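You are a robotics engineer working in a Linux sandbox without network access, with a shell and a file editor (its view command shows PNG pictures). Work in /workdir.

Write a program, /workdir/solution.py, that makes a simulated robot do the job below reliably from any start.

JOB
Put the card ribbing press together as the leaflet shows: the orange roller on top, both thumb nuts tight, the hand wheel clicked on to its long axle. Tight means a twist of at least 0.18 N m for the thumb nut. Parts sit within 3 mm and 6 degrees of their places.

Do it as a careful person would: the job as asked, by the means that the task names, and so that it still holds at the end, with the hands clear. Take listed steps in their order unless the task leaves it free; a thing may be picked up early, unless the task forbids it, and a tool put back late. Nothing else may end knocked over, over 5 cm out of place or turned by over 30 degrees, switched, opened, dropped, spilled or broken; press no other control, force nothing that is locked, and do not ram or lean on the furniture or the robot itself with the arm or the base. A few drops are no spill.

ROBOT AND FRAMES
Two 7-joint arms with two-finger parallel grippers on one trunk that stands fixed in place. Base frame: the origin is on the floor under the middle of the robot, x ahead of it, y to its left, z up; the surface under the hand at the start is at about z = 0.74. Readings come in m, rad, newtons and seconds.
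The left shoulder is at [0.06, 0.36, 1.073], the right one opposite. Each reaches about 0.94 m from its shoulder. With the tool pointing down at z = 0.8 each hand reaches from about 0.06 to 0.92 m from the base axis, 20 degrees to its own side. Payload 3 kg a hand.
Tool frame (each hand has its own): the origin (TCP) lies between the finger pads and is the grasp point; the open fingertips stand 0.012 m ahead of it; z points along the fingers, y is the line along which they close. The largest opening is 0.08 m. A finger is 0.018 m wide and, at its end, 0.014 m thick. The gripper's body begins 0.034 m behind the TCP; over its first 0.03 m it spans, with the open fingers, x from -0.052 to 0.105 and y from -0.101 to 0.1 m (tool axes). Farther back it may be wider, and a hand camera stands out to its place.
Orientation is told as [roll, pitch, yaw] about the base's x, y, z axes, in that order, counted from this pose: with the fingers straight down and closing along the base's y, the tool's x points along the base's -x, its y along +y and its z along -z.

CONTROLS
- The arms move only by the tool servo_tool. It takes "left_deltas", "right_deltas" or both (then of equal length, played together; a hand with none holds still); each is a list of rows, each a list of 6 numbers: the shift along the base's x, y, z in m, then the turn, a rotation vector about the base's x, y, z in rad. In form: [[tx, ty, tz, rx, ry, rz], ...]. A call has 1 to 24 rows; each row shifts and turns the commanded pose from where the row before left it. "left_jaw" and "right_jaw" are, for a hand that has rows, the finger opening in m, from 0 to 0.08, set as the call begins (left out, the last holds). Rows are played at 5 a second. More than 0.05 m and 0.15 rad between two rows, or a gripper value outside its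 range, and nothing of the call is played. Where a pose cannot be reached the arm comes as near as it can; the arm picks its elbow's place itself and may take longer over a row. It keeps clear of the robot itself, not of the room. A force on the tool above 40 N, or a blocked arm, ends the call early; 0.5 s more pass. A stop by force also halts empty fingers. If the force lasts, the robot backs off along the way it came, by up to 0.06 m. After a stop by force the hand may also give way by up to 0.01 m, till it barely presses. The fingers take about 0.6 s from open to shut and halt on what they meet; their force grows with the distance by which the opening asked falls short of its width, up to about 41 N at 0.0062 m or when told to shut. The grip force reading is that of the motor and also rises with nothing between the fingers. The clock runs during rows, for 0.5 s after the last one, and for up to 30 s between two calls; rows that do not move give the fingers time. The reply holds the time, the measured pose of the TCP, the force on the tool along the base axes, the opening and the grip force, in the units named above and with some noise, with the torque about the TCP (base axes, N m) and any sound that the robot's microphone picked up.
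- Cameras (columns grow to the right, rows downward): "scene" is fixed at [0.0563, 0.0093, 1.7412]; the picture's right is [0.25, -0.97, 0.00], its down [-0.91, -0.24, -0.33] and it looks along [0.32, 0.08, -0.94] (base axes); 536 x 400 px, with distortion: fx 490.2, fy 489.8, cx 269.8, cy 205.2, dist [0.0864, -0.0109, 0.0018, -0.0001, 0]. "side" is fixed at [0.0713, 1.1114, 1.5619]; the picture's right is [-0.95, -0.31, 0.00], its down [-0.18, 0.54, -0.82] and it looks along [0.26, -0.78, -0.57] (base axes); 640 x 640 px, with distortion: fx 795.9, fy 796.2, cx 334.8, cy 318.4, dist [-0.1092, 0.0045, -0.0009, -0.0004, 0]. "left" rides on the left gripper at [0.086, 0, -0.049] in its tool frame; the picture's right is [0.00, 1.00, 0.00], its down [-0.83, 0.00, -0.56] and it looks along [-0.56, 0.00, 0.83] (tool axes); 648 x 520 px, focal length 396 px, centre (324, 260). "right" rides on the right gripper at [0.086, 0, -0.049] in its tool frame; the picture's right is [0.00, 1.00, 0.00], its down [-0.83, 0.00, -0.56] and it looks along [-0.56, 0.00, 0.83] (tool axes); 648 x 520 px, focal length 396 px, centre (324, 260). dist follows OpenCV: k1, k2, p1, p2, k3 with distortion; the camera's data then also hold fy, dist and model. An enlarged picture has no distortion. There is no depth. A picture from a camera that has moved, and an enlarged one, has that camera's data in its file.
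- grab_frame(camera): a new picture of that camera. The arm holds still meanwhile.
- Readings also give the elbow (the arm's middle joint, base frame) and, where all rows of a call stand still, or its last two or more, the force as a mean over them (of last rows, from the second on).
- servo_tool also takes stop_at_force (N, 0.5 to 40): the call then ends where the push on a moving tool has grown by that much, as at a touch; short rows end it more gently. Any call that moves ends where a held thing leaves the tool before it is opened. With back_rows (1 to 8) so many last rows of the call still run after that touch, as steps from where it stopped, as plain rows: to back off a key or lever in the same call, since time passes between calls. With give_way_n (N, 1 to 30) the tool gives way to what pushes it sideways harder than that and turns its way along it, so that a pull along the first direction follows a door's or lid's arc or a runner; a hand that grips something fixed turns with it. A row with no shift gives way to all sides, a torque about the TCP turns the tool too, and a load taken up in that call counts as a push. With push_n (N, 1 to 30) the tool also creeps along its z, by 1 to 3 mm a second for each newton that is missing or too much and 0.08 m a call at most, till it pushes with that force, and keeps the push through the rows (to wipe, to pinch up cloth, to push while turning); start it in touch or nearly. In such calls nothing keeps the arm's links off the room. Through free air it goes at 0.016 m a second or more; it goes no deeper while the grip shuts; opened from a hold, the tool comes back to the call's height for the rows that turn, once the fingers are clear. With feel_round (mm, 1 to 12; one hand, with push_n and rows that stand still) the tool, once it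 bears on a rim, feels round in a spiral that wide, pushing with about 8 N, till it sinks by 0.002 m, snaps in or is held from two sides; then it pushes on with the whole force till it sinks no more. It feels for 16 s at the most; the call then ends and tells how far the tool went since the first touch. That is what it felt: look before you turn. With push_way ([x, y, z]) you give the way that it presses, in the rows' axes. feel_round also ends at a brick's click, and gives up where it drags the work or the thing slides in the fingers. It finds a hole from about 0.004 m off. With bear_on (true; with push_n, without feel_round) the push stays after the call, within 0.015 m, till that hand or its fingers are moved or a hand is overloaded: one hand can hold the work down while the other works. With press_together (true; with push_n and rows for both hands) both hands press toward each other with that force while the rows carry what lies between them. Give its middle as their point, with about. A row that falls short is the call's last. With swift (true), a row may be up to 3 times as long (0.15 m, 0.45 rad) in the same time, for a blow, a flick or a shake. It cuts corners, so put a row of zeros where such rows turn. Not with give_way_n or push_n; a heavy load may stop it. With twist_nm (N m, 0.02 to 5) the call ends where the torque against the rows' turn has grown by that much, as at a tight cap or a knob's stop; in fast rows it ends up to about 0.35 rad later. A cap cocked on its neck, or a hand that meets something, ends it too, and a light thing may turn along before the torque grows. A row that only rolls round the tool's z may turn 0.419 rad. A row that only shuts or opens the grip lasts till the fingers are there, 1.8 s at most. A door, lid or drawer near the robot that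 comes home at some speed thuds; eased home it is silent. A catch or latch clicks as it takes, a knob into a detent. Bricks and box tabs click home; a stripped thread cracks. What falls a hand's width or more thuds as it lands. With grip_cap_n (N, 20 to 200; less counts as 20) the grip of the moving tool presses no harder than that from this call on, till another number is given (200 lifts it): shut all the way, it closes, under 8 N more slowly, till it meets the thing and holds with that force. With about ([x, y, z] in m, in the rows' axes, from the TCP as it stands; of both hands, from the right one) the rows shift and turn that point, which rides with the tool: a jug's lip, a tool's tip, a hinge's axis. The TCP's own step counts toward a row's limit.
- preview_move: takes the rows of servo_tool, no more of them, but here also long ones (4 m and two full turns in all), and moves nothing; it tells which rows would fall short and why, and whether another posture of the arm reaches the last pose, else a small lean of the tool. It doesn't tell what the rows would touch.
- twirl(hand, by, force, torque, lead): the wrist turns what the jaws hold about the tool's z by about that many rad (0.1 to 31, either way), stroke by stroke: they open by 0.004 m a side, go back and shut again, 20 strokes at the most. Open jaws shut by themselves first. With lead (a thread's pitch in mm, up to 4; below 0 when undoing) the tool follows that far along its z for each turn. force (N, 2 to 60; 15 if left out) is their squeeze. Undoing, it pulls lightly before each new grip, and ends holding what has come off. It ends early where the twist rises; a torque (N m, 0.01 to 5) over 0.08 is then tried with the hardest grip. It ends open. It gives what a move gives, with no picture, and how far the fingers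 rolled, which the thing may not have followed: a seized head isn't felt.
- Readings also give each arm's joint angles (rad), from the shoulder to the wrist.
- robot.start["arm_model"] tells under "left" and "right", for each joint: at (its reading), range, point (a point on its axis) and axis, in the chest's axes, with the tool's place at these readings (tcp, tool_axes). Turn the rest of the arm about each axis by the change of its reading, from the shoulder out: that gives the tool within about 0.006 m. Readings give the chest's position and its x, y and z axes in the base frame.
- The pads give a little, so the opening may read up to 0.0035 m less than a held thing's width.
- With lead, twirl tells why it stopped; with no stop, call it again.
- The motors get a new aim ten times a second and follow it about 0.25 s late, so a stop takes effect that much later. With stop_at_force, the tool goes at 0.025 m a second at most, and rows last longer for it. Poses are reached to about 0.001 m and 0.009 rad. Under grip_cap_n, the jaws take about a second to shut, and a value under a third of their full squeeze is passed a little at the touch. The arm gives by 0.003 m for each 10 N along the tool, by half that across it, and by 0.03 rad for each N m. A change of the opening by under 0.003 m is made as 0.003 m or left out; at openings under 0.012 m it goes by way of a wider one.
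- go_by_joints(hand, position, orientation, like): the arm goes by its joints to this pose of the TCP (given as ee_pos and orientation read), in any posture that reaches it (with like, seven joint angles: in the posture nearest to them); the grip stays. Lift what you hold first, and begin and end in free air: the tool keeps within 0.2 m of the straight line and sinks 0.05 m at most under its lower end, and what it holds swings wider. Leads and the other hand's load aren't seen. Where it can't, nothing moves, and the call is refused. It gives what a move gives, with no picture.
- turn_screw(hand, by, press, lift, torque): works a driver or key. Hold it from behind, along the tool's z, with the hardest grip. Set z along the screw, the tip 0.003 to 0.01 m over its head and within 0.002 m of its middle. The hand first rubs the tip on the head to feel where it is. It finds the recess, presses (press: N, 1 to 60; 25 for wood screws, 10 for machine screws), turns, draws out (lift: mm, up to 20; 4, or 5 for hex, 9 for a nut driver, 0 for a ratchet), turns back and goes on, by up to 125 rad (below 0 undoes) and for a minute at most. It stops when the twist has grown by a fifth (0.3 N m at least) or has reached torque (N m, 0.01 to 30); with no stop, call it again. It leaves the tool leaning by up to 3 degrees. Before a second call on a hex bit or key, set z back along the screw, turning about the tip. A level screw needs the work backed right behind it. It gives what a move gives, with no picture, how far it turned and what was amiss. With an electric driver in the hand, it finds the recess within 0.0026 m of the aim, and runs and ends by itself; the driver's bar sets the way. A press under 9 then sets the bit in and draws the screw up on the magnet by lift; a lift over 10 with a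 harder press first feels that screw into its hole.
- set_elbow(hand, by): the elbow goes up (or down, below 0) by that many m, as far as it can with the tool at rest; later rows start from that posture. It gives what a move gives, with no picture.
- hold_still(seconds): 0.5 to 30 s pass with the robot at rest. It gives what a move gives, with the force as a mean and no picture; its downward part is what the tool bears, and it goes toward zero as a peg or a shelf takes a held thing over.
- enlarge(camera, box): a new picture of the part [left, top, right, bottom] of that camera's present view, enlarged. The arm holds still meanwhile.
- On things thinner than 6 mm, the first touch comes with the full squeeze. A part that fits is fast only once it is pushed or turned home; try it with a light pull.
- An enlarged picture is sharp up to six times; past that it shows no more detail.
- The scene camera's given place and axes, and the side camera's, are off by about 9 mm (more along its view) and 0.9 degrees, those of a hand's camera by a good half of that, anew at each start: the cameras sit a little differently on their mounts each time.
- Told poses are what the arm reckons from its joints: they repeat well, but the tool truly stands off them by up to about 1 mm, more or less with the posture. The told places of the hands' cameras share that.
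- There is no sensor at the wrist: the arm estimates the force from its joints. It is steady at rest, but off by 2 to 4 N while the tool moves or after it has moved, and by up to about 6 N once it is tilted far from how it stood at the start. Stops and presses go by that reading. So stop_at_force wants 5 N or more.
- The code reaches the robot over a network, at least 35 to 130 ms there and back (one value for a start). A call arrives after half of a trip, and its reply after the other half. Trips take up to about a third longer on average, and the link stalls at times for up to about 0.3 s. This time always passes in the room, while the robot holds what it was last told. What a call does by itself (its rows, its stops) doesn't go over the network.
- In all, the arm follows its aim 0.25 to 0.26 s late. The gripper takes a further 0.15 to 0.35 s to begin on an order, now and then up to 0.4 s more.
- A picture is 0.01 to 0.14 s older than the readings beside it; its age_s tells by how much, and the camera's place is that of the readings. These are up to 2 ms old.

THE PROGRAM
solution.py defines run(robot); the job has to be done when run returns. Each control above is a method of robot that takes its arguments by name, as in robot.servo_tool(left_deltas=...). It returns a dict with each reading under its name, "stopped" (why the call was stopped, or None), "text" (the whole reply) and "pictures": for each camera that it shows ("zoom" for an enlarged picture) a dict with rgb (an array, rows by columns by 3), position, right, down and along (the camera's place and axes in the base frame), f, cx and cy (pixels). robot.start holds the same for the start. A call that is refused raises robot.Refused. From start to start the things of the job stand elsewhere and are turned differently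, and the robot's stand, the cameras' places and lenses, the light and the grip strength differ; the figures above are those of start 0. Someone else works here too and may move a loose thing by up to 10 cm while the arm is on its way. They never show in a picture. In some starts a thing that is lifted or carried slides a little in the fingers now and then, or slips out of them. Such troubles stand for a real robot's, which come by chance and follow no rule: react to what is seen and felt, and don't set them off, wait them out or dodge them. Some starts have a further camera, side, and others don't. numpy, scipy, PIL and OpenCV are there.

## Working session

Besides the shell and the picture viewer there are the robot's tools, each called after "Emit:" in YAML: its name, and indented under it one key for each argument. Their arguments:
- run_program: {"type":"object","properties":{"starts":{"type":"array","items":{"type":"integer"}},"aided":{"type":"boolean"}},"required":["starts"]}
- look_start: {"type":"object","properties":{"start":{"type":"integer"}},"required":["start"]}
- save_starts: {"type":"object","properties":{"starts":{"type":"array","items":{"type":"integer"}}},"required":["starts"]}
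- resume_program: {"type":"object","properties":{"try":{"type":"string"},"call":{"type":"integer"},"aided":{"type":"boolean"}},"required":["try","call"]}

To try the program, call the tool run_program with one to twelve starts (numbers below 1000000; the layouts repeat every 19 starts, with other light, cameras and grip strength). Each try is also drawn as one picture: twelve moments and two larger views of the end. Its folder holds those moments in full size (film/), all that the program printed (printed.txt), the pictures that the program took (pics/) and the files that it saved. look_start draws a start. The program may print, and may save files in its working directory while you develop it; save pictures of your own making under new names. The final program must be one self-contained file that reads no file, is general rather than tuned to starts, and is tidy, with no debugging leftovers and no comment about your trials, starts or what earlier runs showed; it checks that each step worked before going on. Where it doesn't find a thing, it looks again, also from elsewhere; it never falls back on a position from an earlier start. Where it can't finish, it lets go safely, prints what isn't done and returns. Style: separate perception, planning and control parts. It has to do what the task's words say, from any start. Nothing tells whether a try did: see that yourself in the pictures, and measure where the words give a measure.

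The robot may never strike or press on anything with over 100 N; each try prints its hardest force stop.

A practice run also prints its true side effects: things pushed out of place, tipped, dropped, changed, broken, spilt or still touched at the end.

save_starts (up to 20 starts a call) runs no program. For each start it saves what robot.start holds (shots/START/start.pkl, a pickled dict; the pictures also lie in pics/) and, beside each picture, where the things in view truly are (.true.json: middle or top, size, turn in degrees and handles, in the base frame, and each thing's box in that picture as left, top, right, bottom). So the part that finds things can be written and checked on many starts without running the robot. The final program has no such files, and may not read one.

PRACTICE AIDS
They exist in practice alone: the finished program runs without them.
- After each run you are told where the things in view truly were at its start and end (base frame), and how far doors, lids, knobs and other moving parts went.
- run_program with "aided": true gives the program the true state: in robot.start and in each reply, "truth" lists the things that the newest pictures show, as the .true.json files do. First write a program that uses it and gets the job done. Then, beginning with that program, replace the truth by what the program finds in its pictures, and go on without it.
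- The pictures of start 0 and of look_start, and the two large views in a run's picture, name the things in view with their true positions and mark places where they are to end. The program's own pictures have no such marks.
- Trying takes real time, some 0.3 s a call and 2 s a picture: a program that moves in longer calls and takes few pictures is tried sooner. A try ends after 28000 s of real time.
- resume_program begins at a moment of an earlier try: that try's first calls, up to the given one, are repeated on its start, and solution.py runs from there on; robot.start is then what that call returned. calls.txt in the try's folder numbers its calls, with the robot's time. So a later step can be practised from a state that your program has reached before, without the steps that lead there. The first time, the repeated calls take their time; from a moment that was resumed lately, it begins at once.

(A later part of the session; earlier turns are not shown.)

```bash
cd /workdir && cat src/c_perception.py
```

```text
# ======================================================================================
# Perception
# ======================================================================================

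NOMINAL_MOUNT = pose_of((0.086, 0, -0.0485)) @ turn(y=-0.5972) @ turn(z=np.pi / 2)
PICTURE_SIZE = np.array([648, 520])
FOCAL_LENGTH = 396
FINGER_BOXES = ((0, 335, 230, 520), (418, 335, 648, 520))
GOOD_MATCH = 0.58
FAIR_MATCH = 0.42


class View:
    """A picture with the pose of its camera, and the shapes known to stand in front of it."""

    def __init__(self, picture, pose, blockers=()):
        self.rgb = picture["rgb"]
        self.image = cv2.GaussianBlur(self.rgb.astype(np.float32), (0, 0), 0.8)
        self.focal = float(picture["f"])
        self.centre = np.array([picture["cx"], picture["cy"]]) - 0.5
        self.size = np.array(self.rgb.shape[1::-1])
        self.pose = pose
        self.blockers = list(blockers)

    @property
    def eye(self):
        return self.pose[:3, 3]

    def project(self, points):
        local = apply(inverse(self.pose), points)
        return self.focal * local[..., :2] / np.maximum(local[..., 2:], 5 * MM) + self.centre

    def shows(self, pixels, border=4):
        return np.all((pixels >= border) & (pixels <= self.size - 1 - border), axis=-1)

    def on_level(self, pixels, height):
        """The points at this height that the pixels show."""
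        flat = (np.asarray(pixels) - self.centre) / self.focal
        rays = flat @ self.pose[:3, :2].T + self.pose[:3, 2]
        return self.eye + rays * (height - self.eye[2]) / np.minimum(rays[..., 2:], -0.01)

    def scale_at(self, point):
        """Pixels to the metre."""
        return self.focal / max(apply(inverse(self.pose), point)[2], 0.02)

    def silhouette(self, bodies, grow=0):
        mask = np.zeros(self.size[::-1], np.uint8)
        for shape, pose in bodies:
            for solid in shape.solids:
                pixels = np.clip(self.project(apply(pose, solid.corners)), -20000, 20000)
                cv2.fillConvexPoly(mask, cv2.convexHull(np.round(pixels).astype(np.int32)), 1)
        return cv2.dilate(mask, np.ones((2 * grow + 1,) * 2, np.uint8)) > 0

    def unblocked(self, points, bodies):
        free = np.ones(len(points), bool)
        for shape, pose in bodies:
            back = inverse(pose)
            free[free] = ~shape.hides(apply(back, points[free]), apply(back, self.eye), 0.3 * MM)
        return free


def sample(image, pixels):
    """The image's values at the nearest pixels."""
    limit = np.array(image.shape[1::-1]) - 1
    at = np.clip(np.round(pixels).astype(int), 0, limit)
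    return image[at[..., 1], at[..., 0]]


# ---------- Fitting a model's edges to the edges in pictures

def visible_edges(shape, pose, view, others):
    """The indices of the shape's edge points that the view should show."""
    index, _ = shape.seen_from(apply(inverse(pose), view.eye))
    index = index[view.shows(view.project(apply(pose, shape.points[index])))]
    points = apply(pose, shape.points[index])
    end_on = np.abs(np.sum(unit(points - view.eye) * (shape.tangents[index] @ pose[:3, :3].T), axis=1)) > 0.95
    return index[~end_on & view.unblocked(points, view.blockers + list(others))]


def match_edges(view, points, tangents, reach):
    """Looks for an edge across each model edge, reach pixels far. Points are in the camera's axes.

    Gives the edges' normals in the picture, the offsets along them and the strengths.
    """
    flat = points[:, :2] / points[:, 2:]
    along = unit(tangents[:, :2] - flat * tangents[:, 2:])
    normals = along[:, ::-1] * (1, -1)
    step = max(0.5, reach / 14)
    steps = np.arange(-int(reach / step) - 2, int(reach / step) + 3) * step
    grid = ((view.focal * flat + view.centre)[:, None, None] + normals[:, None, None] * steps[:, None, None]
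            + along[:, None, None] * np.array([[-1.5], [1.5]])).astype(np.float32).reshape(len(points), -1, 2)
    values = cv2.remap(view.image, grid[..., 0], grid[..., 1], cv2.INTER_LINEAR, borderMode=cv2.BORDER_REPLICATE)
    one, two = values[:, 0::2], values[:, 1::2]
    profile = (one + two) / 2
    across = np.linalg.norm(profile[:, 2:] - profile[:, :-2], axis=2)
    askew = np.linalg.norm(one - two, axis=2)[:, 2:-2] / 3
    middle = across[:, 1:-1]
    peaks = np.where((middle >= across[:, :-2]) & (middle > across[:, 2:]), np.maximum(middle - 2 * askew, 0), 0)
    best = (np.sqrt(peaks) * np.exp(-0.5 * (steps[2:-2] / (0.6 * reach)) ** 2)).argmax(axis=1)
    rows = np.arange(len(best))
    a, b, c = (across[rows, best + k] for k in range(3))
    offsets = steps[best + 2] + 0.5 * step * np.clip((a - c) / np.minimum(a - 2 * b + c, -1e-6), -1, 1)
    return normals, offsets, peaks[rows, best]


@dataclass
class Fit:
    pose: np.ndarray
    match: float  # the share of the expected edges that the pictures bear out
    edges: int


def best_fit(fits):
    return max(fits, key=lambda found: found.match, default=Fit(np.eye(4), 0.0, 0))


def fit(shape, pose, views, reach, others=(), slack=(0.02, 0.02, 0.02, 0.5, 0.5, 0.5), slack_axes=None, swell=0.2 * MM):
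    """Moves the shape, by about reach at most, till its edges lie on those in the views.

    slack tells how far each shift and turn may be expected to go, along slack_axes or its own axes.
    swell tells by how much blur and glare may make the shape look thicker or thinner than it is.
    """
    first, swollen = pose, 0.0
    axes = np.eye(3) if slack_axes is None else pose[:3, :3].T @ slack_axes[:3, :3]
    axes = block_diag(axes, axes, 1)
    stiffness = axes @ np.diag(1 / np.square([*slack, swell])) @ axes.T
    scales = [view.scale_at(pose[:3, 3]) for view in views]
    stages = int(np.ceil(np.log2(max(reach * max(scales) / 2.5, 1)))) + 1
    outward = unit(shape.normal_a + shape.normal_b)
    hits = []
    for stage in range(stages):
        seen = [visible_edges(shape, pose, view, others) for view in views]
        for _ in range(3):
            hessian, gradient, hits = stiffness.copy(), -stiffness @ np.r_[as_six(inverse(first) @ pose), swollen], []
            for view, index, scale in zip(views, seen, scales):
                if len(index) == 0:
                    continue
                pixels = max(reach * scale / 2 ** stage, 2.5)
                local = inverse(view.pose) @ pose
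                points = apply(local, shape.points[index] + swollen * outward[index])
                normals, offsets, strength = match_edges(view, points, shape.tangents[index] @ local[:3, :3].T, pixels)
                slope = np.c_[normals, -np.sum(normals * points[:, :2], axis=1) / points[:, 2]]
                slope = view.focal / points[:, 2:] * slope @ local[:3, :3]
                slope = np.c_[slope, np.cross(shape.points[index], slope), np.sum(slope * outward[index], axis=1)]
                weights = np.clip((strength - 1) / 15, 0, 1) / (pixels * (1 + (offsets / (0.35 * pixels)) ** 2)) ** 2
                hessian += slope.T @ (slope * weights[:, None])
                gradient += slope.T @ (weights * offsets)
                hits.append(np.clip((strength - 1) / 4, 0, 1) * (np.abs(offsets) < np.clip(0.4 * MM * scale, 1, 2)))
            step = np.linalg.solve(hessian, gradient)
            pose, swollen = pose @ nudge(step[:6]), swollen + step[6]
    hits = np.concatenate(hits + [np.zeros(1)])
    return Fit(pose, float(hits.mean()), len(hits) - 1)


# ---------- Searching for a shape whose pose is unknown

DIRECTIONS = 16


def edge_maps(image, mask=None):
    """For each direction, how much of an edge facing that way lies near each pixel.

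    A second set of maps follows the first; it also rewards a border of the mask that faces that way.
    """
    dx, dy = cv2.Sobel(image, -1, 1, 0) / 8, cv2.Sobel(image, -1, 0, 1) / 8
    near = np.ones((3, 3), np.uint8)
    plain, borders = [], []
    for a in np.arange(DIRECTIONS) * 2 * np.pi / DIRECTIONS:
        c, s = np.float32(np.cos(a)), np.float32(np.sin(a))
        edge = np.linalg.norm(c * dx + s * dy, axis=2) - 1.5 * np.linalg.norm(c * dy - s * dx, axis=2)
        plain.append(cv2.blur(cv2.dilate(np.clip(edge / 10, 0, 1), near), (3, 3)))
        if mask is None:
            borders.append(plain[-1])
        else:
            inside, outside = (cv2.warpAffine(mask, np.float32([[1, 0, k * c], [0, 1, k * s]]), mask.shape[::-1],
                                              borderMode=cv2.BORDER_REPLICATE) for k in (3, -3))
            borders.append(plain[-1] + inside - outside)
    return np.array(plain + borders)


def template(kind, pose, view):
    """The edges that the part would show: their pixels, and which edge map each belongs to."""
    shape = kind.shape
    key = tuple(np.round(5 * unit(apply(inverse(pose), view.eye))))
    if key not in kind.aspects:
        eye = 0.5 * unit(key)
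        index, outline = shape.seen_from(eye)
        length = np.linalg.norm(np.cross(shape.tangents[index], unit(eye)), axis=1) * shape.lengths[index]
        picks = np.searchsorted(np.cumsum(length), (np.arange(90) + 0.5) / 90 * length.sum())
        kind.aspects[key] = index[picks], outline[picks]
    index, outline = kind.aspects[key]
    points = apply(pose, shape.points[index])
    pixels = view.project(points)
    along = view.project(points + MM * shape.tangents[index] @ pose[:3, :3].T) - pixels
    outward = view.project(points + MM * (shape.normal_a + shape.normal_b)[index] @ pose[:3, :3].T) - pixels
    normals = along[:, ::-1] * (1, -1)
    normals *= np.where(np.sum(normals * outward, axis=1) < 0, -1, 1)[:, None]
    bins = np.round(np.arctan2(normals[:, 1], normals[:, 0]) * DIRECTIONS / (2 * np.pi)).astype(int) % DIRECTIONS
    return pixels, bins + DIRECTIONS * outline


def lying_orientations(kind, leaning):
    """The ways in which a part can lie: flat, or leaning on something."""
    leans = [turn(*(22 * DEG * np.array([np.cos(a), np.sin(a), 0]))) for a in np.arange(6) * np.pi / 3]
    found = {}
    for rest, lean, yaw in itertools.product(kind.rests, leans if leaning else [np.eye(4)], np.arange(0, 360, 9)):
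        pose = turn(z=yaw * DEG) @ lean @ swing(unit(rest), UP)
        sideways = () if kind.round else np.outer(pose[:3, 0], pose[:3, 0]).ravel()
        found.setdefault(tuple(np.round(np.r_[pose[:3, 2], sideways] * 12)), pose)
    return list(found.values())


def sweep(maps, pixels, bins, places):
    """The best score of a template over the places, and which place has it."""
    _, height, width = maps.shape
    offsets = np.round(pixels).astype(int)
    flat = (bins * height + offsets[:, 1]) * width + offsets[:, 0]
    scores = maps.take(flat + (places[:, 1] * width + places[:, 0])[:, None], mode="clip").sum(axis=1)
    return scores.max() / (len(bins) + np.sum(bins >= DIRECTIONS)), places[scores.argmax()]


def explained(kind, pose, view, inside):
    """The share of the edges in the picture, inside the part's outline, that its model accounts for."""
    scale = view.scale_at(pose[:3, 3])
    dx, dy = (np.linalg.norm(cv2.Sobel(view.image, -1, *order), axis=2) / 8 for order in ((1, 0), (0, 1)))
    edges = np.clip(np.hypot(dx, dy) / 5 - 1, 0, 1) * inside
    index = visible_edges(kind.shape, pose, view, ())
    columns, rows = np.round(view.project(apply(pose, kind.shape.points[index]))).astype(int).T
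    elsewhere = np.ones(inside.shape, np.uint8)
    elsewhere[rows, columns] = 0
    near = cv2.distanceTransform(elsewhere, cv2.DIST_L2, 3) < 2 + 0.5 * MM * scale
    return (edges * near).sum() / (edges.sum() + 1)


def try_guess(kind, pose, view, mask, others):
    """Fits a lying part from a guess, and marks the fit down for colours and edges that speak against it."""
    found = fit(kind.shape, pose, [view], 1.5 * MM + 0.07 * kind.shape.radius, others,
                (0.02, 0.02, 0.003, 0.3, 0.3, 0.5), np.eye(4), 0.1 * MM)
    body, scale = [(kind.shape, found.pose)], view.scale_at(found.pose[:3, 3])
    shown = ~view.silhouette(view.blockers + list(others))
    inside = view.silhouette(body)
    rim = view.silhouette(body, round(4 * MM * scale)) & ~inside & shown
    coloured = (mask & inside).sum() / max((inside & shown).sum(), 0.5 * inside.sum(), 1)
    in_view = view.shows(view.project(apply(found.pose, kind.cloud))).mean()
    found.match *= min(1.0, coloured / 0.8) * (1 - 0.5 * (mask & rim).sum() / (rim.sum() + 1)) * min(1.0, in_view / 0.7)
    if kind.colour == "brass":
        found.match *= min(1.0, 0.1 + explained(kind, found.pose, view, inside & shown))
    return found


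def search(kind, view, mask, region, floor, leaning, others):
    """The best fit of a part that lies on this floor with its middle in the region; mask marks its colour."""
    middle = view.on_level(np.argwhere(region).mean(axis=0)[::-1], floor)
    zoom = min(1.0, (28 + 180 * kind.shape.radius) / (kind.shape.radius * view.scale_at(middle)))
    image, small_mask, small_region = (
        cv2.copyMakeBorder(cv2.resize(np.float32(a), None, fx=zoom, fy=zoom, interpolation=cv2.INTER_AREA),
                           *[60] * 4, border)
        for a, border in ((view.rgb, cv2.BORDER_REPLICATE), (mask, cv2.BORDER_REPLICATE), (region, cv2.BORDER_CONSTANT)))
    maps = edge_maps(image, small_mask)
    places = 2 * np.argwhere(small_region[::2, ::2] > 0)[:, ::-1]
    places = places[::len(places) // 900 + 1]
    guesses = []
    for orientation in lying_orientations(kind, leaning) if len(places) else ():
        height = floor - (kind.shape.corners @ orientation[2, :3]).min()
        pose = pose_of(view.on_level(view.project(middle), height), orientation[:3, :3])
        pixels, bins = template(kind, pose, view)
        score, place = sweep(maps, (pixels - view.project(middle)) * zoom, bins, places)
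        guesses.append((score, pose_of(view.on_level((place - 59.5) / zoom - 0.5, height), orientation[:3, :3])))
    guesses.sort(key=lambda guess: -guess[0])
    distinct = []
    for _, pose in guesses:
        if len(distinct) < 6 and not any(distance(pose, other) < 0.3 * kind.shape.radius
                                         and kind.turned(pose, other) < 14 * DEG for other in distinct):
            distinct.append(pose)
    return best_fit(try_guess(kind, pose, view, mask, others) for pose in distinct)


# ---------- The hand camera's place, from the fingers that it shows

def fit_mount(wide, close_ups, opening):
    """The camera's pose in the tool's axes, from pictures of the empty fingers."""
    fingers = Kind("fingers", Shape([apply(pose, solid.corners) for pose in finger_poses(opening)
                                     for solid in FINGER.solids], spacing=0.8 * MM), spacing=0.02)
    fingers.shape.keep_edges(fingers.shape.points[:, 2] > -6 * MM)
    view = View(wide, NOMINAL_MOUNT)
    maps = np.pad(edge_maps(cv2.resize(view.image, None, fx=0.5, fy=0.5, interpolation=cv2.INTER_AREA)),
                  ((0, 0), (80, 80), (80, 80)), constant_values=0.3)
    maps[DIRECTIONS:] *= 2
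    origin = view.project(np.zeros(3))
    places = np.round(origin / 2).astype(int) + 80 + np.argwhere(np.ones((91, 91))) - 45
    guesses = []
    for depth, roll in itertools.product(np.arange(-24, 25, 1.5) * MM, (-0.02, 0, 0.02)):
        view.pose = shift(*(depth * unit(NOMINAL_MOUNT[:3, 3]))) @ NOMINAL_MOUNT @ turn(z=roll)
        pixels, bins = template(fingers, np.eye(4), view)
        here = view.project(np.zeros(3))
        score, place = sweep(maps, (pixels - here) / 2, bins, places)
        moved = ((place - 79.5) * 2 - 0.5 - here) / view.scale_at(np.zeros(3))
        guesses.append((score, view.pose @ shift(*-moved)))
    fits = []
    for _, mount in sorted(guesses, key=lambda guess: -guess[0])[:4]:
        views = [View(picture, mount) for picture in [wide] + close_ups]
        found = fit(fingers.shape, np.eye(4), views, 2 * MM, slack=(0.01,) * 3 + (0.008,) * 3, swell=0.01 * MM)
        found = fit(fingers.shape, found.pose, views, 0.5 * MM, slack=(0.01,) * 3 + (0.008,) * 3, swell=0.01 * MM)
        fits.append(Fit(inverse(found.pose) @ mount, found.match, found.edges))
    return best_fit(fits)


# ---------- Colours, the board and the leaflet

def colour_masks(view):
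    """Which pixels have each of the kit's colours, judged against the dark grey of the board."""
    logs = np.log(view.image + 5)
    red, yellow, light = logs[..., 0] - logs[..., 1], logs[..., 1] - logs[..., 2], logs.max(axis=2)
    free = ~view.silhouette(view.blockers, 4)
    greys = free & (np.abs(red) < 0.13) & (np.abs(yellow) < 0.15) & (light < np.log(135))
    red_0, yellow_0, light_0 = ([np.median(a[greys]) for a in (red, yellow, light)] if greys.mean() > 0.03
                                else (0.01, -0.03, np.log(90)))
    red, yellow, light = red - red_0, yellow - yellow_0, light - light_0
    masks = {"teal": red < -0.22,
             "orange": (red > 0.33) & (yellow > 0.42) & (yellow < red + 0.42),
             "brass": (yellow > 0.46) & (yellow > red + 0.3) & (red > -0.1),
             "white": (red > -0.12) & (red + yellow < 0.27) & (light > 0.45),
             "dark": (np.abs(red) < 0.12) & (np.abs(yellow) < 0.14) & (light < 0.35)}
    return {name: mask & free for name, mask in masks.items()}


def find_panel(kind, colour, views, height, xs, ys, yaws):
    """Finds a large flat thing of one colour by trying its outline on a grid of places."""
    shape = kind.shape
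    rim = shape.points[::max(1, len(shape.points) // 70)]
    along = shape.tangents[::max(1, len(shape.points) // 70)]
    inward = (shape.low + shape.high) / 2 - rim
    inward = 0.012 * unit(inward - along * np.sum(inward * along, axis=1, keepdims=True))
    places = np.array(list(itertools.product(xs, ys, [height])))
    layers = [(view, cv2.blur(np.float32(colour_masks(view)[colour]), (5, 5)), ~view.silhouette(view.blockers, 16))
              for view in views]
    guesses = []
    for yaw in yaws:
        scores = np.zeros(len(places))
        for view, mask, free in layers:
            inner, outer = (view.project(places[:, None] + apply(turn(z=yaw), rim + s * inward)) for s in (1, -1))
            usable = view.shows(inner) & view.shows(outer) & sample(free, outer)
            scores += np.sum(usable * (sample(mask, inner) - sample(mask, outer) - 0.2), axis=1)
        guesses.append((scores.max(), shift(*places[scores.argmax()]) @ turn(z=yaw)))
    pose = max(guesses, key=lambda guess: guess[0])[1]
    return fit(shape, pose, views, 0.014, slack=(0.05, 0.05, 0.002, 1e-5, 1e-5, 0.1))


def find_board(views):
    return find_panel(BOARD, "dark", views, TABLE_HEIGHT + BOARD_THICKNESS + MAT_THICKNESS,
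                      np.arange(0.3, 0.8, 0.012), np.arange(-0.3, 0.3, 0.012), np.arange(-20, 21, 2) * DEG)


def find_leaflet(views, board):
    x, y, z = board[:3, 3]
    return find_panel(LEAFLET, "white", views, z - BOARD_THICKNESS, x + np.arange(0.1, 0.4, 0.01),
                      y + np.arange(-0.35, 0.35, 0.012), np.arange(-30, 31, 3) * DEG)


# ---------- Telling the parts apart

def blobs(view, mask, scene):
    """The patches of the mask that lie on the table and could be a part, nearest the board first."""
    grid = view.on_level(np.stack(np.meshgrid(*map(np.arange, view.size)), axis=-1), scene.floor + 0.01)
    mask = cv2.morphologyEx(np.uint8(mask & scene.on_table(grid)), cv2.MORPH_CLOSE, np.ones((3, 3), np.uint8))
    mask = cv2.morphologyEx(mask, cv2.MORPH_OPEN, np.ones((3, 3), np.uint8))
    count, labels, stats, centres = cv2.connectedComponentsWithStats(mask)
    found = []
    for k in range(1, count):
        middle = view.on_level(centres[k], scene.floor)
        area = stats[k, cv2.CC_STAT_AREA] / view.scale_at(middle) ** 2
        if area > 1.5e-4:
            found.append((max(scene.beyond_board(middle), 0) - area, area, labels == k))
    return [blob[1:] for blob in sorted(found, key=lambda blob: blob[0])]


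def carry_over(mask, wide, close):
    """A mask of the wide view as it lies in an enlarged part of that view."""
    zoom = close.focal / wide.focal
    warp = np.c_[np.eye(2) * zoom, close.centre - zoom * wide.centre]
    return cv2.warpAffine(np.float32(mask), warp, tuple(map(int, close.size))) > 0.5


def long_axle_ahead(pose, view):
    """The orange roller's pose, turned end for end if the view shows the long axle at the other end."""
    def evidence(end):
        stub = fit(AXLE_STUB, end, [view], MM, slack=(1e-5,) * 6)
        return (stub.match - 0.4) * min(stub.edges, 20)

    return max((pose, pose @ turn(x=np.pi)), key=evidence)


def identify(kinds, view, mask, region, scene, others):
    """Which of the kinds the region shows, and its fit."""
    beyond = scene.beyond_board(view.on_level(np.argwhere(region).mean(axis=0)[::-1], scene.floor + 0.015))
    results = []
    for leaning in (False, True):
        for kind in kinds:
            on_table = beyond > (-0.7 * kind.shape.radius if leaning else 0)
            results.append((kind, search(kind, view, mask, region, scene.floor - BOARD_THICKNESS * on_table, leaning, others)))
        kind, found = max(results, key=lambda result: result[1].match)
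        if found.match > 0.75:
            break
    if kind is ORANGE_ROLLER:
        found.pose = long_axle_ahead(found.pose, view)
    return kind, found


def find_parts(wide, enlarge, scene):
    """Adds to the scene those of its missing parts that a wide view shows, and gives the doubtful finds.

    enlarge(pixels) gives a close view of a piece of the wide one.
    """
    masks, doubtful = colour_masks(wide), []
    for colour in ("teal", "orange", "white", "brass"):
        dismissed = np.zeros_like(masks[colour])
        while any(kind.colour == colour for kind in scene.missing()):
            bodies = [part.body for part in scene.parts]
            mask = masks[colour] & ~wide.silhouette([part.body for part in scene.parts if part.kind.colour == colour], 2)
            patches = blobs(wide, mask & ~dismissed, scene)
            if not patches:
                break
            area, patch = patches[0]
            kinds = [kind for kind in KIT if kind in scene.missing() and kind.colour == colour
                     and 0.25 * kind.least_area < area < 4 * kind.most_area]
            if kinds:
                pixels = np.argwhere(patch)[:, ::-1]
                middle = pixels.mean(axis=0)
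                has_axles = GREY_ROLLER in kinds or ORANGE_ROLLER in kinds
                close = enlarge(middle + (pixels - middle) * (1.7 if has_axles else 1))
                region = cv2.morphologyEx(np.uint8(patch), cv2.MORPH_CLOSE, np.ones((15, 15), np.uint8))
                kind, found = identify(kinds, close, carry_over(mask, wide, close), carry_over(region, wide, close),
                                       scene, [body for body in bodies if close.silhouette([body]).any()])
                match = found.match * scene.on_table(found.pose[:3, 3])
                if match > (FAIR_MATCH if kind is FRAME else GOOD_MATCH):
                    scene.parts.append(Thing(kind, found.pose))
                    continue
                if match > FAIR_MATCH:
                    doubtful.append((match, Thing(kind, found.pose)))
            dismissed |= patch
    return doubtful


def find_again(part, view, scene):
    """Finds a loose part near where it was last seen."""
    mask, others = colour_masks(view)[part.kind.colour], scene.around(part)
    found = try_guess(part.kind, part.pose, view, mask, others)
    near = np.zeros(mask.shape, np.uint8)
    cv2.circle(near, tuple(map(int, view.project(part.position))), int(0.012 * view.scale_at(part.position)), 1, -1)
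    if near.any() and (found.match < 0.7 or part.kind.colour == "brass"):
        found = best_fit([found, identify([part.kind], view, mask, near > 0, scene, others)[1]])
    if part.kind is ORANGE_ROLLER:
        found.pose = long_axle_ahead(found.pose, view)
    return found


# ---------- What is known of the table

class Scene:
    """The things on the table, as last seen. A part that is being carried is not among them."""

    def __init__(self, board, leaflet):
        self.board, self.leaflet = board, leaflet
        self.floor = board[2, 3]
        self.fixtures = [Thing(BOARD, board), Thing(LEAFLET_SPACE, leaflet)]
        self.parts = []

    @property
    def frame(self):
        return next((part for part in self.parts if part.kind is FRAME), None)

    @property
    def built_in(self):
        return [part for part in self.parts if part.seat]

    def beyond_board(self, point):
        return (np.abs(apply(inverse(self.board), point)[:2]) - BOARD_HALF).max()

    def on_table(self, points):
        """Which points lie over the open table, where a part could be."""
        local, by_leaflet = apply(inverse(self.board), points), apply(inverse(self.leaflet), points)
        return ((local[..., 0] > -0.207) & (local[..., 0] < 0.42) & (np.abs(local[..., 1]) < 0.62)
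                & ((by_leaflet[..., 0] < -0.005) | (np.abs(by_leaflet[..., 1]) > 0.22)))

    def loose(self, kind=None):
        return [part for part in self.parts if kind in (None, part.kind) and part.kind is not FRAME and not part.seat]

    def with_filled(self, seats):
        """The scene as it will be with these seats filled too."""
        later = copy.copy(self)
        later.parts = self.parts + [Thing(seat.kind, self.frame.pose @ seat.pose, seat) for seat in seats]
        return later

    def occupant(self, seat):
        return next((part for part in self.parts if part.seat is seat), None)

    def missing(self):
        return [kind for kind in KIT for _ in range(kind.count - sum(part.kind is kind for part in self.parts))]

    def fill_up(self, doubtful):
        """Takes the best of the doubtful finds for the parts that are still missing."""
        for _, thing in sorted(doubtful, key=lambda find: -find[0]):
            if thing.kind in self.missing() and all(distance(thing.pose, part.pose) > 0.02 for part in self.parts):
                self.parts.append(thing)

    def around(self, thing):
        """The bodies of the other parts that could hide some of this one."""
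        return [part.body for part in self.parts if part is not thing
                and distance(part.pose, thing.pose) < part.kind.shape.radius + thing.kind.shape.radius + 0.05]

    def move_frame(self, pose):
        moved = pose @ inverse(self.frame.pose)
        for part in self.built_in + [self.frame]:
            part.pose = moved @ part.pose

    def note_cradles(self):
        """The rollers and the wheel come in cradles, which stay where they are."""
        self.fixtures += [Thing(CRADLES[part.kind], part.kind.likes(part.pose)[0])
                          for part in self.parts if part.kind in CRADLES]
```

```bash
cd /workdir && cat src/d_planning.py; cat dev/tail.py dev/build.py dev/x1.py
```

```text
# ======================================================================================
# Planning
# ======================================================================================

STEEPEST_TOOL = 77 * DEG
FINGER_ROOM = 5 * MM
HOVER = 0.07
STOPOVER_COST = 2.0
AWKWARD = 3.5
WRIST_BALL = lathe([(0, -90), (45, -80), (75, -50), (90, 0)], sides=24)


class Arm:
    """The kinematics of one arm. All methods work on many poses at once."""

    EASY_POSTURE = np.array([0, 0.3, 0, 2.0, 0, 0.85, 0])

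    def __init__(self, name, model, chest):
        self.name = name
        self.zero = np.array(model["at"])
        self.points = apply(chest, model["point"])
        self.axes = unit(model["axis"]) @ chest[:3, :3].T
        self.tool = chest @ pose_of(model["tcp"], Rotation.from_matrix(model["tool_axes"]).as_matrix().T)
        self.low, self.high = np.array(model["range"]).T + [[0.12], [-0.12]]
        self.low[3] = 0.7  # a straighter elbow has no reach left to give

    def forward(self, joints):
        """The tool's poses, and a point on each joint's axis with the axis."""
        moved = np.tile(np.eye(4), (len(joints), 1, 1))
        points, axes = [], []
        for point, axis, by in zip(self.points, self.axes, (joints - self.zero).T):
            points.append(moved[:, :3, :3] @ point + moved[:, :3, 3])
            axes.append(moved[:, :3, :3] @ axis)
            twist = np.zeros((4, 4))
            twist[:3, :3], twist[:3, 3] = np.cross(np.eye(3), axis), np.cross(point, axis)
            by = by[:, None, None]
            moved = moved @ (np.eye(4) + np.sin(by) * twist + (1 - np.cos(by)) * (twist @ twist))
        return moved @ self.tool, np.stack(points, axis=1), np.stack(axes, axis=1)

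    def solve(self, poses):
        """Joint angles for the poses, with the elbow near the upright plane, and which poses they reach."""
        joints = np.tile(self.EASY_POSTURE, (len(poses), 1))
        wrist = poses[:, :3, 3] - 0.2 * poses[:, :3, 2] - self.points[0]
        bearing = np.arctan2(wrist[:, 1], wrist[:, 0])
        yaw = np.arctan2(-poses[:, 0, 1] - poses[:, 1, 0], poses[:, 1, 1] - poses[:, 0, 0])
        joints[:, 0] = bearing * np.sign(self.axes[0, 2])
        joints[:, 6] = (bearing - yaw) * np.sign(self.axes[6] @ self.tool[:3, 2])
        leaning = np.array([0, 0, 4, 0, 1, 0, 0]) * 1e-5
        for damping in np.geomspace(0.03, 1e-4, 14):
            tools, points, axes = self.forward(joints)
            slopes = np.concatenate([np.cross(axes, tools[:, None, :3, 3] - points), 0.3 * axes], axis=2)
            errors = np.c_[poses[:, :3, 3] - tools[:, :3, 3],
                           0.15 * np.cross(tools[:, :3, :3], poses[:, :3, :3], axis=1).sum(axis=2)]
            steps = np.linalg.solve(slopes @ slopes.transpose(0, 2, 1) + np.diag(leaning + damping),
                                    slopes @ errors[..., None] - (leaning * joints)[..., None])[..., 0]
            joints += steps / np.maximum(np.abs(steps).max(axis=1, keepdims=True) / 0.5, 1)
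        middle = (self.low[6] + self.high[6]) / 2
        joints[:, 6] = (joints[:, 6] - middle + np.pi) % (2 * np.pi) + middle - np.pi
        return joints, np.linalg.norm(errors, axis=1) < 1.5 * MM

    def strain(self, poses, terrain):
        """How awkward each pose is for the arm: nothing when easy, infinite when out of reach."""
        joints, reached = self.solve(poses)
        spare = np.minimum(joints - self.low, self.high - joints)
        cost = np.sum(np.clip(1 - spare / 0.4, 0, 1) ** 2, axis=1) + 0.3 * joints[:, 2] ** 2 + 0.1 * joints[:, 4] ** 2
        wrists = np.tile(np.eye(4), (len(poses), 1, 1))
        wrists[:, :3, 3] = self.forward(joints)[1][:, 5]
        reached &= (spare.min(axis=1) > 0) & (terrain.headroom(WRIST_BALL, wrists, 9 * MM) > 0)
        return np.where(reached, cost + 0.02 * joints[:, 6] ** 2, np.inf)

    def spine(self, pose):
        """Points along the middle of the arm, from the elbow to the flange."""
        points = self.forward(self.solve(pose[None])[0])[1][0]
        corners = [points[3], points[5], apply(pose, (0, 0, -0.24)), apply(pose, (0, 0, -0.13))]
        return np.vstack([np.linspace(a, b, 8) for a, b in zip(corners, corners[1:])])


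class Terrain:
    """How high things stand over each spot of the table."""

    CELL = 1.5 * MM
    CORNER = np.array([0.0, -0.9])

    def __init__(self, scene, without=()):
        unexplored = scene.floor + 0.04
        self.heights = np.full((800, 1200), unexplored, np.float32)
        rim = box((-200, 200), (-455, 455), (0,))
        self._paint(apply(scene.board, rim), scene.floor - BOARD_THICKNESS)
        for part in scene.parts:
            self._paint(part.position + lathe([(part.kind.shape.radius / MM + 50, 0)]), scene.floor - BOARD_THICKNESS)
        solids = [apply(thing.pose, solid.corners) for thing in scene.fixtures + scene.parts
                  if thing not in without for solid in thing.kind.shape.solids]
        for corners in sorted(solids, key=lambda corners: corners[:, 2].max()):
            self._paint(corners, corners[:, 2].max())
        self._grown = {}

    def _paint(self, corners, height):
        cells = np.round(((corners[:, :2] - self.CORNER) / self.CELL - 0.5)[:, ::-1] * 16).astype(np.int32)
        cv2.fillConvexPoly(self.heights, cv2.convexHull(cells), float(height), shift=4)

    def headroom(self, points, poses, berth=CELL):
        """For each pose, how far the points stay above all that lies within the berth of them."""
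        size = 2 * round(berth / self.CELL) + 1
        if size not in self._grown:
            self._grown[size] = cv2.dilate(self.heights, cv2.getStructuringElement(cv2.MORPH_ELLIPSE, (size, size)))
        heights, room = self._grown[size], [np.zeros(0)]
        for start in range(0, len(poses), 100):
            some = np.float32(poses[start:start + 100])
            x, y, z = (some[:, :3, :3] @ np.float32(points.T) + some[:, :3, 3:]).transpose(1, 0, 2)
            i, j = (np.clip((a - corner) / self.CELL, 0, count - 1).astype(int)
                    for a, corner, count in zip((x, y), self.CORNER, heights.shape))
            room.append((z - heights[i, j]).min(axis=1))
        return np.concatenate(room)


# ---------- Choosing a hand and a grip

@dataclass(eq=False)
class Grip:
    hold: Hold
    tool: np.ndarray  # in the part's axes
    cost: float = 0.0

    @property
    def opening(self):
        return self.hold.width * MM + 2 * FINGER_ROOM


@dataclass
class Transfer:
    """A part's way from one pose to another in one grip."""
    cost: float
    arm: Arm = None
    part: Thing = None
    grip: Grip = None
    source: np.ndarray = None
    target: np.ndarray = None
    seat: Seat = None  # None if the part is only put down, to be taken anew
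    slide: float = 0.0


def cheapest(transfers):
    return min(transfers, key=lambda transfer: transfer.cost, default=Transfer(np.inf))


@lru_cache(maxsize=None)
def grips_of(kind, holds=None):
    """Every grip in which the hand does not run into the part itself."""
    grips = []
    depths = ((PAD_MIDDLE, 0.0), (PAD_MIDDLE + 4 * MM, 0.9))
    for hold, side, lean, (depth, cost) in itertools.product(holds or kind.holds, (1, -1), range(0, 360, 15), depths):
        y = side * np.array(hold.axis, float)
        z = turn(*(lean * DEG * y))[:3, 2]
        grip = Grip(hold, pose_of(np.multiply(hold.point, MM) - depth * z, np.c_[np.cross(y, z), y, z]),
                    hold.cost + cost)
        points = apply(inverse(grip.tool), kind.cloud)[:, None]
        boxes = hand_boxes(hold.width * MM + 4 * MM)
        if not np.all((points > boxes[:, 0] - 0.3 * MM) & (points < boxes[:, 1] + 0.3 * MM), axis=2).any():
            grips.append(grip)
    return grips


def grip_costs(arms, terrain, poses, grips):
    """What it costs to hold a part: a table by arm, pose of the part and grip."""
    tools = np.array(poses)[:, None] @ np.array([grip.tool for grip in grips])
    lean, slant = np.arccos(np.clip(-tools[..., 2, 2], -1, 1)), np.abs(tools[..., 2, 1])
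    costs = np.where((lean < STEEPEST_TOOL) & (slant < 0.55), 1.5 * lean ** 2 + 3 * slant ** 2, np.inf)
    openings = np.array([grip.opening for grip in grips])
    for opening in set(openings):
        for berth, cost in ((1.5 * MM, np.inf), (4.5 * MM, 0.6), (9 * MM, 0.2)):
            which = np.isfinite(costs) & (openings == opening)
            costs[which] += np.where(terrain.headroom(hand_points(opening), tools[which], berth) < MM, cost, 0)
    costs = np.array([costs] * len(arms))
    for (arm, table), height in itertools.product(zip(arms, costs), (0, HOVER)):
        which = np.isfinite(table)
        table[which] += arm.strain(raised(tools[which], height), terrain) / 2
    return costs


def fit_for_seating(kind, grip):
    """The wheel needs a hand that leans away from the press; a nut, an upright hand."""
    if kind is WHEEL:
        return -0.75 < grip.tool[2, 2] < -0.2 and grip.tool[2, 0] > 0
    if kind is NUT:
        return grip.tool[2, 2] < -0.99
    return grip.hold.for_seating


def seat_costs(arms, terrain, frame, seats):
    """Where a part may be let go, as (pose, seat, slide), and the table of costs for these."""
    grips = grips_of(seats[0].kind)
    targets = [(raised(like, slide * MM), seat, slide * MM)
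               for seat in seats for slide in seat.slides for like in seat.kind.likes(frame @ seat.pose)]
    costs = grip_costs(arms, terrain, [pose for pose, _, _ in targets], grips)
    costs += [[3 * slide / seat.depth] for _, seat, slide in targets]
    return targets, costs + [0 if fit_for_seating(seats[0].kind, grip) else np.inf for grip in grips]


def pick_costs(arms, terrain, part):
    sources, grips = part.kind.likes(part.pose), grips_of(part.kind)
    return sources, grip_costs(arms, terrain, sources, grips) + [grip.cost for grip in grips]


def best_transfer(arms, terrain, part, targets, leaving):
    """The best way to bring the part to one of the targets, given the costs of leaving it there."""
    sources, taking = pick_costs(arms, terrain, part)
    total = taking.min(axis=1) + leaving.min(axis=1, initial=np.inf)
    a, g = np.unravel_index(total.argmin(), total.shape)
    if not np.isfinite(total[a, g]):
        return Transfer(np.inf)
    return Transfer(total[a, g], arms[a], part, grips_of(part.kind)[g], sources[taking[a, :, g].argmin()],
                    *targets[leaving[a, :, g].argmin()])


def free_spots(scene, terrain, kind, count):
    """Places on the board with room for a part, roomiest and handiest for both arms first."""
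    taken = np.abs(terrain.heights - scene.floor) > MM
    room, elbow_room = (cv2.distanceTransform(np.uint8(~mask), cv2.DIST_L2, 5)[::10, ::10] * terrain.CELL
                        for mask in (taken, terrain.heights > scene.floor + 0.045))
    enough = room > 0.5 * kind.shape.radius + 0.01
    places = terrain.CORNER + np.argwhere(enough) * 10 * terrain.CELL
    merit = (np.minimum(room[enough], 0.1) + np.minimum(elbow_room[enough], 0.12)
             - 0.2 * np.linalg.norm(places - (0.5, 0), axis=1))
    spots = []
    for place in places[np.argsort(-merit)]:
        if len(spots) < count and all(np.linalg.norm(place - spot) > 0.06 for spot in spots):
            spots.append(place)
    return spots


def resting_poses(scene, terrain, kind, rests):
    """Poses at which a part can be put down on the board with one of these sides up."""
    poses = []
    for spot, rest in itertools.product(free_spots(scene, terrain, kind, 8), rests):
        lying = swing(unit(rest), UP)
        height = scene.floor - (kind.shape.corners @ lying[2, :3]).min()
        yaws = range(0, 360, 45) if abs(rest[2]) < 1 else [0] if kind.round else range(0, 180, 30)
        poses += [shift(*spot, height) @ turn(z=yaw * DEG) @ lying for yaw in yaws]
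    return [pose for pose, room in zip(poses, terrain.headroom(kind.cloud, poses, 9 * MM)) if room > -MM]


def plan_stopover(arms, scene, terrain, part, seating, rests):
    """The best way to put a part down so that it can be seated after one or two new grips."""
    kind, grips = part.kind, grips_of(part.kind)
    places = resting_poses(scene, terrain, kind, rests)
    if not places:
        return Transfer(np.inf)
    poses = [like for place in places for like in kind.likes(place)]
    holding = grip_costs(arms, terrain, poses, grips).reshape(len(arms), len(places), -1, len(grips))
    onward = seating
    for _ in range(2):
        from_here = (holding + onward[:, None, None] + [grip.cost for grip in grips]).min(axis=(0, 2, 3))
        leaving = holding + STOPOVER_COST + from_here[:, None, None]
        onward = np.minimum(seating, leaving.min(axis=(1, 2)))
    return best_transfer(arms, terrain, part, [(pose,) for pose in poses], leaving.reshape(len(arms), -1, len(grips)))


def plan_setting_aside(arms, scene, part):
    """The best way to move a part to where it is easy to take later."""
    anyhow = np.zeros((len(arms), len(grips_of(part.kind))))
    return plan_stopover(arms, scene, Terrain(scene, [part]), part, anyhow, part.kind.rests[:1])


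def can_take(arms, scene, part, without=()):
    return pick_costs(arms, Terrain(scene, [part, *without]), part)[1].min() < AWKWARD


def plan_transfer(arms, scene, parts, seats, extra_costs=np.zeros((1, 1))):
    """The next move toward filling one of the seats with one of the parts.

    A part goes straight there if that is easy, else by a stopover; failing that, a neighbour makes room.
    """
    targets, seating = seat_costs(arms, Terrain(scene, parts), scene.frame.pose, seats)
    seating = seating + extra_costs[:, None]
    terrains = {part: Terrain(scene, [part]) for part in parts}
    best = cheapest(best_transfer(arms, terrains[part], part, targets, seating) for part in parts)
    sides = seats[0].kind.rests
    for rests, bearable in ((sides[:1], AWKWARD), (sides, 100)):
        if best.cost > bearable:
            best = cheapest([best] + [plan_stopover(arms, scene, terrains[part], part, seating.min(axis=1), rests)
                                      for part in parts])
    if np.isfinite(best.cost):
        return best
    return cheapest(plan_setting_aside(arms, scene, other) for part in parts for other in scene.loose()
                    if other is not part and distance(other.pose, part.pose) < 0.22
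                    and not can_take(arms, scene, part) and can_take(arms, scene, part, [other]))


def parts_shut_in(arms, scene, seats):
    """The loose parts that could be taken now, but hardly once the seats are filled."""
    later = scene.with_filled(seats)
    return [part for part in scene.loose() if distance(part.pose, scene.frame.pose) < 0.24
            and part.kind is not seats[0].kind and not can_take(arms, later, part, scene.loose())
            and can_take(arms, scene, part)]


# ---------- Both hands at the frame, for the wheel

BRACING_HOLDS = tuple(Hold((x, 0, 4.5), (0, 1, 0), 56) for x in (-45, -25, 0))


def plan_brace(arm, scene, seat, other_arm, other_tool):
    """How to hold the press by its top plate while the other hand pushes the wheel on to this seat."""
    grips = grips_of(PLATE, BRACING_HOLDS)
    plate = scene.frame.pose @ turn(z=np.pi * (seat.pose[0, 3] < 0)) @ PLATE_SEATS[0].pose
    costs = grip_costs([arm], Terrain(scene), [plate], grips)[0, 0]
    other_spine = other_arm.spine(other_tool)
    other_hand = cKDTree(apply(other_tool, hand_points(WIDEST_OPENING)))
    for g in np.flatnonzero(np.isfinite(costs)):
        tool = plate @ grips[g].tool
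        between_arms = cdist(arm.spine(tool), other_spine).min() - 0.16
        between_hands = other_hand.query(apply(tool, hand_points(grips[g].opening)[::5]))[0].min()
        gap = min(between_arms, between_hands)
        costs[g] += grips[g].cost + (30 * max(0.09 - gap, 0) if gap > 0.03 else np.inf)
    g = costs.argmin()
    return Transfer(costs[g], arm, scene.frame, grips[g], plate)


def bracing_costs(arms, scene, seat):
    """What it costs the other arm to hold the press: a table by the arm and the grip that push the wheel on."""
    finished = scene.with_filled(PLATFORM_SEATS + PLATE_SEATS + NUT_SEATS)
    finished.parts = [finished.frame] + finished.built_in
    targets, seating = seat_costs(arms, Terrain(finished), scene.frame.pose, [seat])
    costs = np.full((len(arms), len(grips_of(WHEEL))), np.inf)
    for a, g in np.argwhere(np.isfinite(seating.min(axis=1))):
        tool = targets[seating[a, :, g].argmin()][0] @ grips_of(WHEEL)[g].tool
        costs[a, g] = plan_brace(arms[1 - a], finished, seat, arms[a], tool).cost
    return costs


def wheel_end(arms, scene):
    """The index of the end of the frame at which the wheel is easier to push on."""
    def cost(seat):
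        later = copy.copy(scene)
        later.parts = [scene.frame] + scene.built_in + scene.loose(WHEEL)
        return plan_transfer(arms, later, scene.loose(WHEEL), [seat], bracing_costs(arms, scene, seat)).cost

    return int(np.argmin([cost(seat) for seat in WHEEL_SEATS]))


# ---------- Paths

def plan_path(arm, terrain, points, start, goal, lowest):
    """Poses from the start up, over all that stands in the way, and down to the goal.

    points are those of the hand and its load; away from the two ends, none goes below lowest.
    """
    ends = arm.solve(np.array([start, goal]))[0]
    count = int(max(distance(start, goal) / 0.02, np.abs(ends[1] - ends[0]).max() / 0.08)) + 2
    shares = np.linspace(0, 1, count)
    poses = arm.forward(ends[0] + shares[:, None] * (ends[1] - ends[0]))[0]
    first, last = inverse(poses[0]) @ start, inverse(poses[-1]) @ goal
    poses = np.array([pose @ blend(first, last, share) for pose, share in zip(poses, shares)])
    level = start[2, 3] + shares * (goal[2, 3] - start[2, 3])
    over_things = poses[:, 2, 3] - terrain.headroom(points, poses, 0.02) + 0.02
    needed = np.max([level, over_things, lowest - (poses[:, 2, :3] @ points.T).min(axis=1)], axis=0)
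    steps = np.arange(count)
    poses[:, 2, 3] = (needed - 0.012 * np.abs(steps - steps[:, None])).max(axis=1)
    return list(poses) + [goal]


# ---- dev tail
import pickle as _pk, sys as _sys, time as _tm, traceback as _tb, base64 as _b64
np.set_printoptions(suppress=True,linewidth=200,precision=2)
_L=dict(calls=[],views=[],states=[]); _txt=open('dev.txt','w'); _F=[None]
_SEATS=LOWER_BLOCK_SEATS+GREY_ROLLER_SEATS+PLATFORM_SEATS+UPPER_BLOCK_SEATS+ORANGE_ROLLER_SEATS+PLATE_SEATS+NUT_SEATS+WHEEL_SEATS
_KINDS=list(KIT)+[BOARD,LEAFLET_SPACE,ROLLER_CRADLE,WHEEL_CRADLE]
def _log(*a):
    t=_F[0].link.reading.get('time',0) if _F[0] else 0
    _txt.write(f'[{len(_L["calls"])} {t:.0f}s] '+' '.join(str(x) for x in a)+'\n'); _txt.flush()
_print=print
def print(*a): _log('PRINT',*a); _print(*[str(x)[:160] for x in a])
def _th(t): return (_KINDS.index(t.kind),t.pose.tolist(),_SEATS.index(t.seat) if t.seat else None)
def _un(t): return Thing(_KINDS[t[0]],np.array(t[1]),None if t[2] is None else _SEATS[t[2]])
def _state(f):
    s=f.scene
    return dict(call=len(_L['calls']),model=_L['model'],hands=[(h.mount.tolist(),h.load and _th(h.load),h.load and grips_of(h.load.kind).index(h.grip)) for h in f.hands.values()],
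        scene=s and (s.board.tolist(),[_th(t) for t in s.fixtures],[_th(t) for t in s.parts]))
def _restore(f,st):
    for h,(m,l,g) in zip(f.hands.values(),st['hands']):
        h.mount=np.array(m); h.load=l and _un(l); h.grip=l and grips_of(h.load.kind)[g]
    b,fx,ps=st['scene']; f.scene=Scene(np.array(b),np.array(fx[1][1])); f.scene.fixtures=[_un(t) for t in fx]; f.scene.parts=[_un(t) for t in ps]
_call=Link.__call__
def _call2(self,control,**a):
    _L['states'].append(_state(_F[0]))
    r=_call(self,control,**a)
    _L['calls'].append((control,a,{k:v for k,v in r.items() if k!='pictures'},[{k:v for k,v in p.items() if k!='rgb'} for p in (r.get('pictures') or {}).values()]))
    if r.get('stopped'): _log('  stopped:',r['stopped'][:200])
    return r
Link.__call__=_call2
_view=Hand.view
def _view2(self,box=None):
    v=_view(self,box); v.call=len(_L['calls']); v.truth=_L['calls'][-1][2].get('truth')
    _L['views'].append(dict(call=v.call,hand=self.name,tool=self.pose,pose=v.pose,opening=self.opening)); return v
Hand.view=_view2
def _wrap(owner,name,show):
    f=getattr(owner,name) if not isinstance(owner,dict) else owner[name]
    def g(*a,**k):
        t=_tm.process_time(); r=f(*a,**k); m=show(r,_sys._getframe(1).f_code.co_name,*a,**k)
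        if m: _log(name,m,f'({_tm.process_time()-t:.1f}s)')
        return r
    owner.__setitem__(name,g) if isinstance(owner,dict) else setattr(owner,name,g)
def _err(kind,pose,view):
    T=[t for t in getattr(view,'truth',None) or [] if t['name'].split()[-1]==kind.name.split()[-1]]
    if not T: return ''
    mid=apply(pose,(kind.shape.low+kind.shape.high)/2); t=min(T,key=lambda t:np.linalg.norm(mid-t['centre']))
    return f"err {(mid-t['centre'])*1000} tilt {tilt(pose)/DEG:.1f}/{t['tilt']}"
def _draw(view,shape,pose,others):
    if not hasattr(view,'call'): return
    if not hasattr(view,'drawn'): view.drawn=view.rgb[:,:,::-1].copy(); view.n=0
    col=[(0,0,255),(255,0,255),(0,255,0),(255,0,0)][view.n%4]; view.n+=1
    for p in view.project(apply(pose,shape.points[visible_edges(shape,pose,view,others)])): cv2.circle(view.drawn,(int(p[0]*16),int(p[1]*16)),14,col,-1,cv2.LINE_AA,4)
    cv2.imwrite(f'o{view.call:03d}.jpg',view.drawn[::-1,::-1])
def _showfit(r,who,shape,pose,views,reach,others=(),*a,**k):
    kind=[x for x in KIT if x.shape is shape]
    if who in('try_guess','<genexpr>','<listcomp>') or not kind: return
    _draw(views[-1],shape,r.pose,others)
    return f"{who} {kind[0].name} m={r.match:.2f} n={r.edges} moved {as_six(inverse(pose)@kind[0].nearest(r.pose,pose))*1000} {_err(kind[0],r.pose,views[-1])}"
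_G=globals()
_wrap(_G,'fit',_showfit)
_wrap(_G,'identify',lambda r,w,kinds,close,*a,**k:(w=='find_parts' and _draw(close,r[0].shape,r[1].pose,()),f"{r[0].name} m={r[1].match:.2f} at {r[1].pose[:3,3]*1000} {_err(r[0],r[1].pose,close)}")[1])
_wrap(_G,'find_again',lambda r,w,p,v,s:(_draw(v,p.kind.shape,r.pose,()),f"{p.kind.name} m={r.match:.2f} moved {distance(r.pose,p.pose)*1000:.1f} {p.kind.turned(r.pose,p.pose)/DEG:.1f} {_err(p.kind,r.pose,v)}")[1])
_showtr=lambda t,*a,**k:'NONE' if not np.isfinite(t.cost) else f"{t.part.kind.name} {t.cost:.1f} {t.arm.name} hold {t.grip.hold.point} gc {t.grip.cost:.1f} tilt {180-tilt(t.source@t.grip.tool)/DEG:.0f} "+('' if t.target is None else f"{180-tilt(t.target@t.grip.tool)/DEG:.0f} slide {t.slide*1000:.0f} {'' if t.seat else 'STOPOVER'}")
_wrap(_G,'plan_transfer',_showtr); _wrap(_G,'plan_brace',lambda t,w,*a:w=='push_on' and _showtr(t))
_wrap(Hand,'feel',lambda r,w,h,*p,**k:f"{w} short {r*1000:.1f} off {as_six(inverse(p[-1])@h.pose)*1000} F {h.read('wrist_force')}")
_wrap(Hand,'set_jaw',lambda r,w,h,o:f"{o*1000:.0f} -> {h.opening*1000:.1f} q {h.read('joint angles')} ik {h.arm.solve(h.pose[None])[0][0]}" if o==0 else None)
_init=Fitter.__init__
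def _init2(self,robot):
    if _RESUME: robot.start['arm_model']=_RESUME['model']
    _L['model']=robot.start['arm_model']; _init(self,robot); _F[0]=self
    if _RESUME: _restore(self,_RESUME)
Fitter.__init__=_init2
_run=run
def run(robot):
    if _RESUME and 'left_ee_pos' not in robot.start: robot.start.update(robot.hold_still(seconds=0.5))
    try: (_EXPERIMENT or _run)(robot)
    except Exception: _log(_tb.format_exc()); _print(_tb.format_exc()[-600:])
    finally: _log('END'); _pk.dump(_L,open('log.pkl','wb'))
_EXPERIMENT=None
"""build.py [final] | [resume RUN CALL] [extra.py]"""
import glob,sys,pickle
a=sys.argv[1:]
s=''.join(open(f).read() for f in sorted(glob.glob('/workdir/src/[a-y]_*.py')))
if a[:1]!=['final']:
    s+=open('/workdir/dev/tail.py').read()
    st=None
    if a[:1]==['resume']:
        st=[x for x in pickle.load(open(f'/workdir/runs/{a[1]}/log.pkl','rb'))['states'] if x['call']==int(a[2])][-1]; a=a[3:]
    s+=f'_RESUME={st!r}\n'
    for f in a: s+=open(f).read() if f.endswith('.py') else f+'\n'
compile(s,'solution.py','exec'); open('/workdir/solution.py','w').write(s)
def _EXPERIMENT(robot):
    f=Fitter(robot); s=f.scene
    p=s.loose(PLATE)[0]; p.seat=PLATE_SEATS[0]; p.pose=s.frame.pose@p.seat.pose
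    o=[x for x in s.parts if x.kind is ORANGE_ROLLER][0]; o.seat=ORANGE_ROLLER_SEATS[1-ORANGE_ROLLER_SEATS.index(o.seat)]; o.pose=s.frame.pose@o.seat.pose
    f.assemble()
ATTEMPTS=1
```

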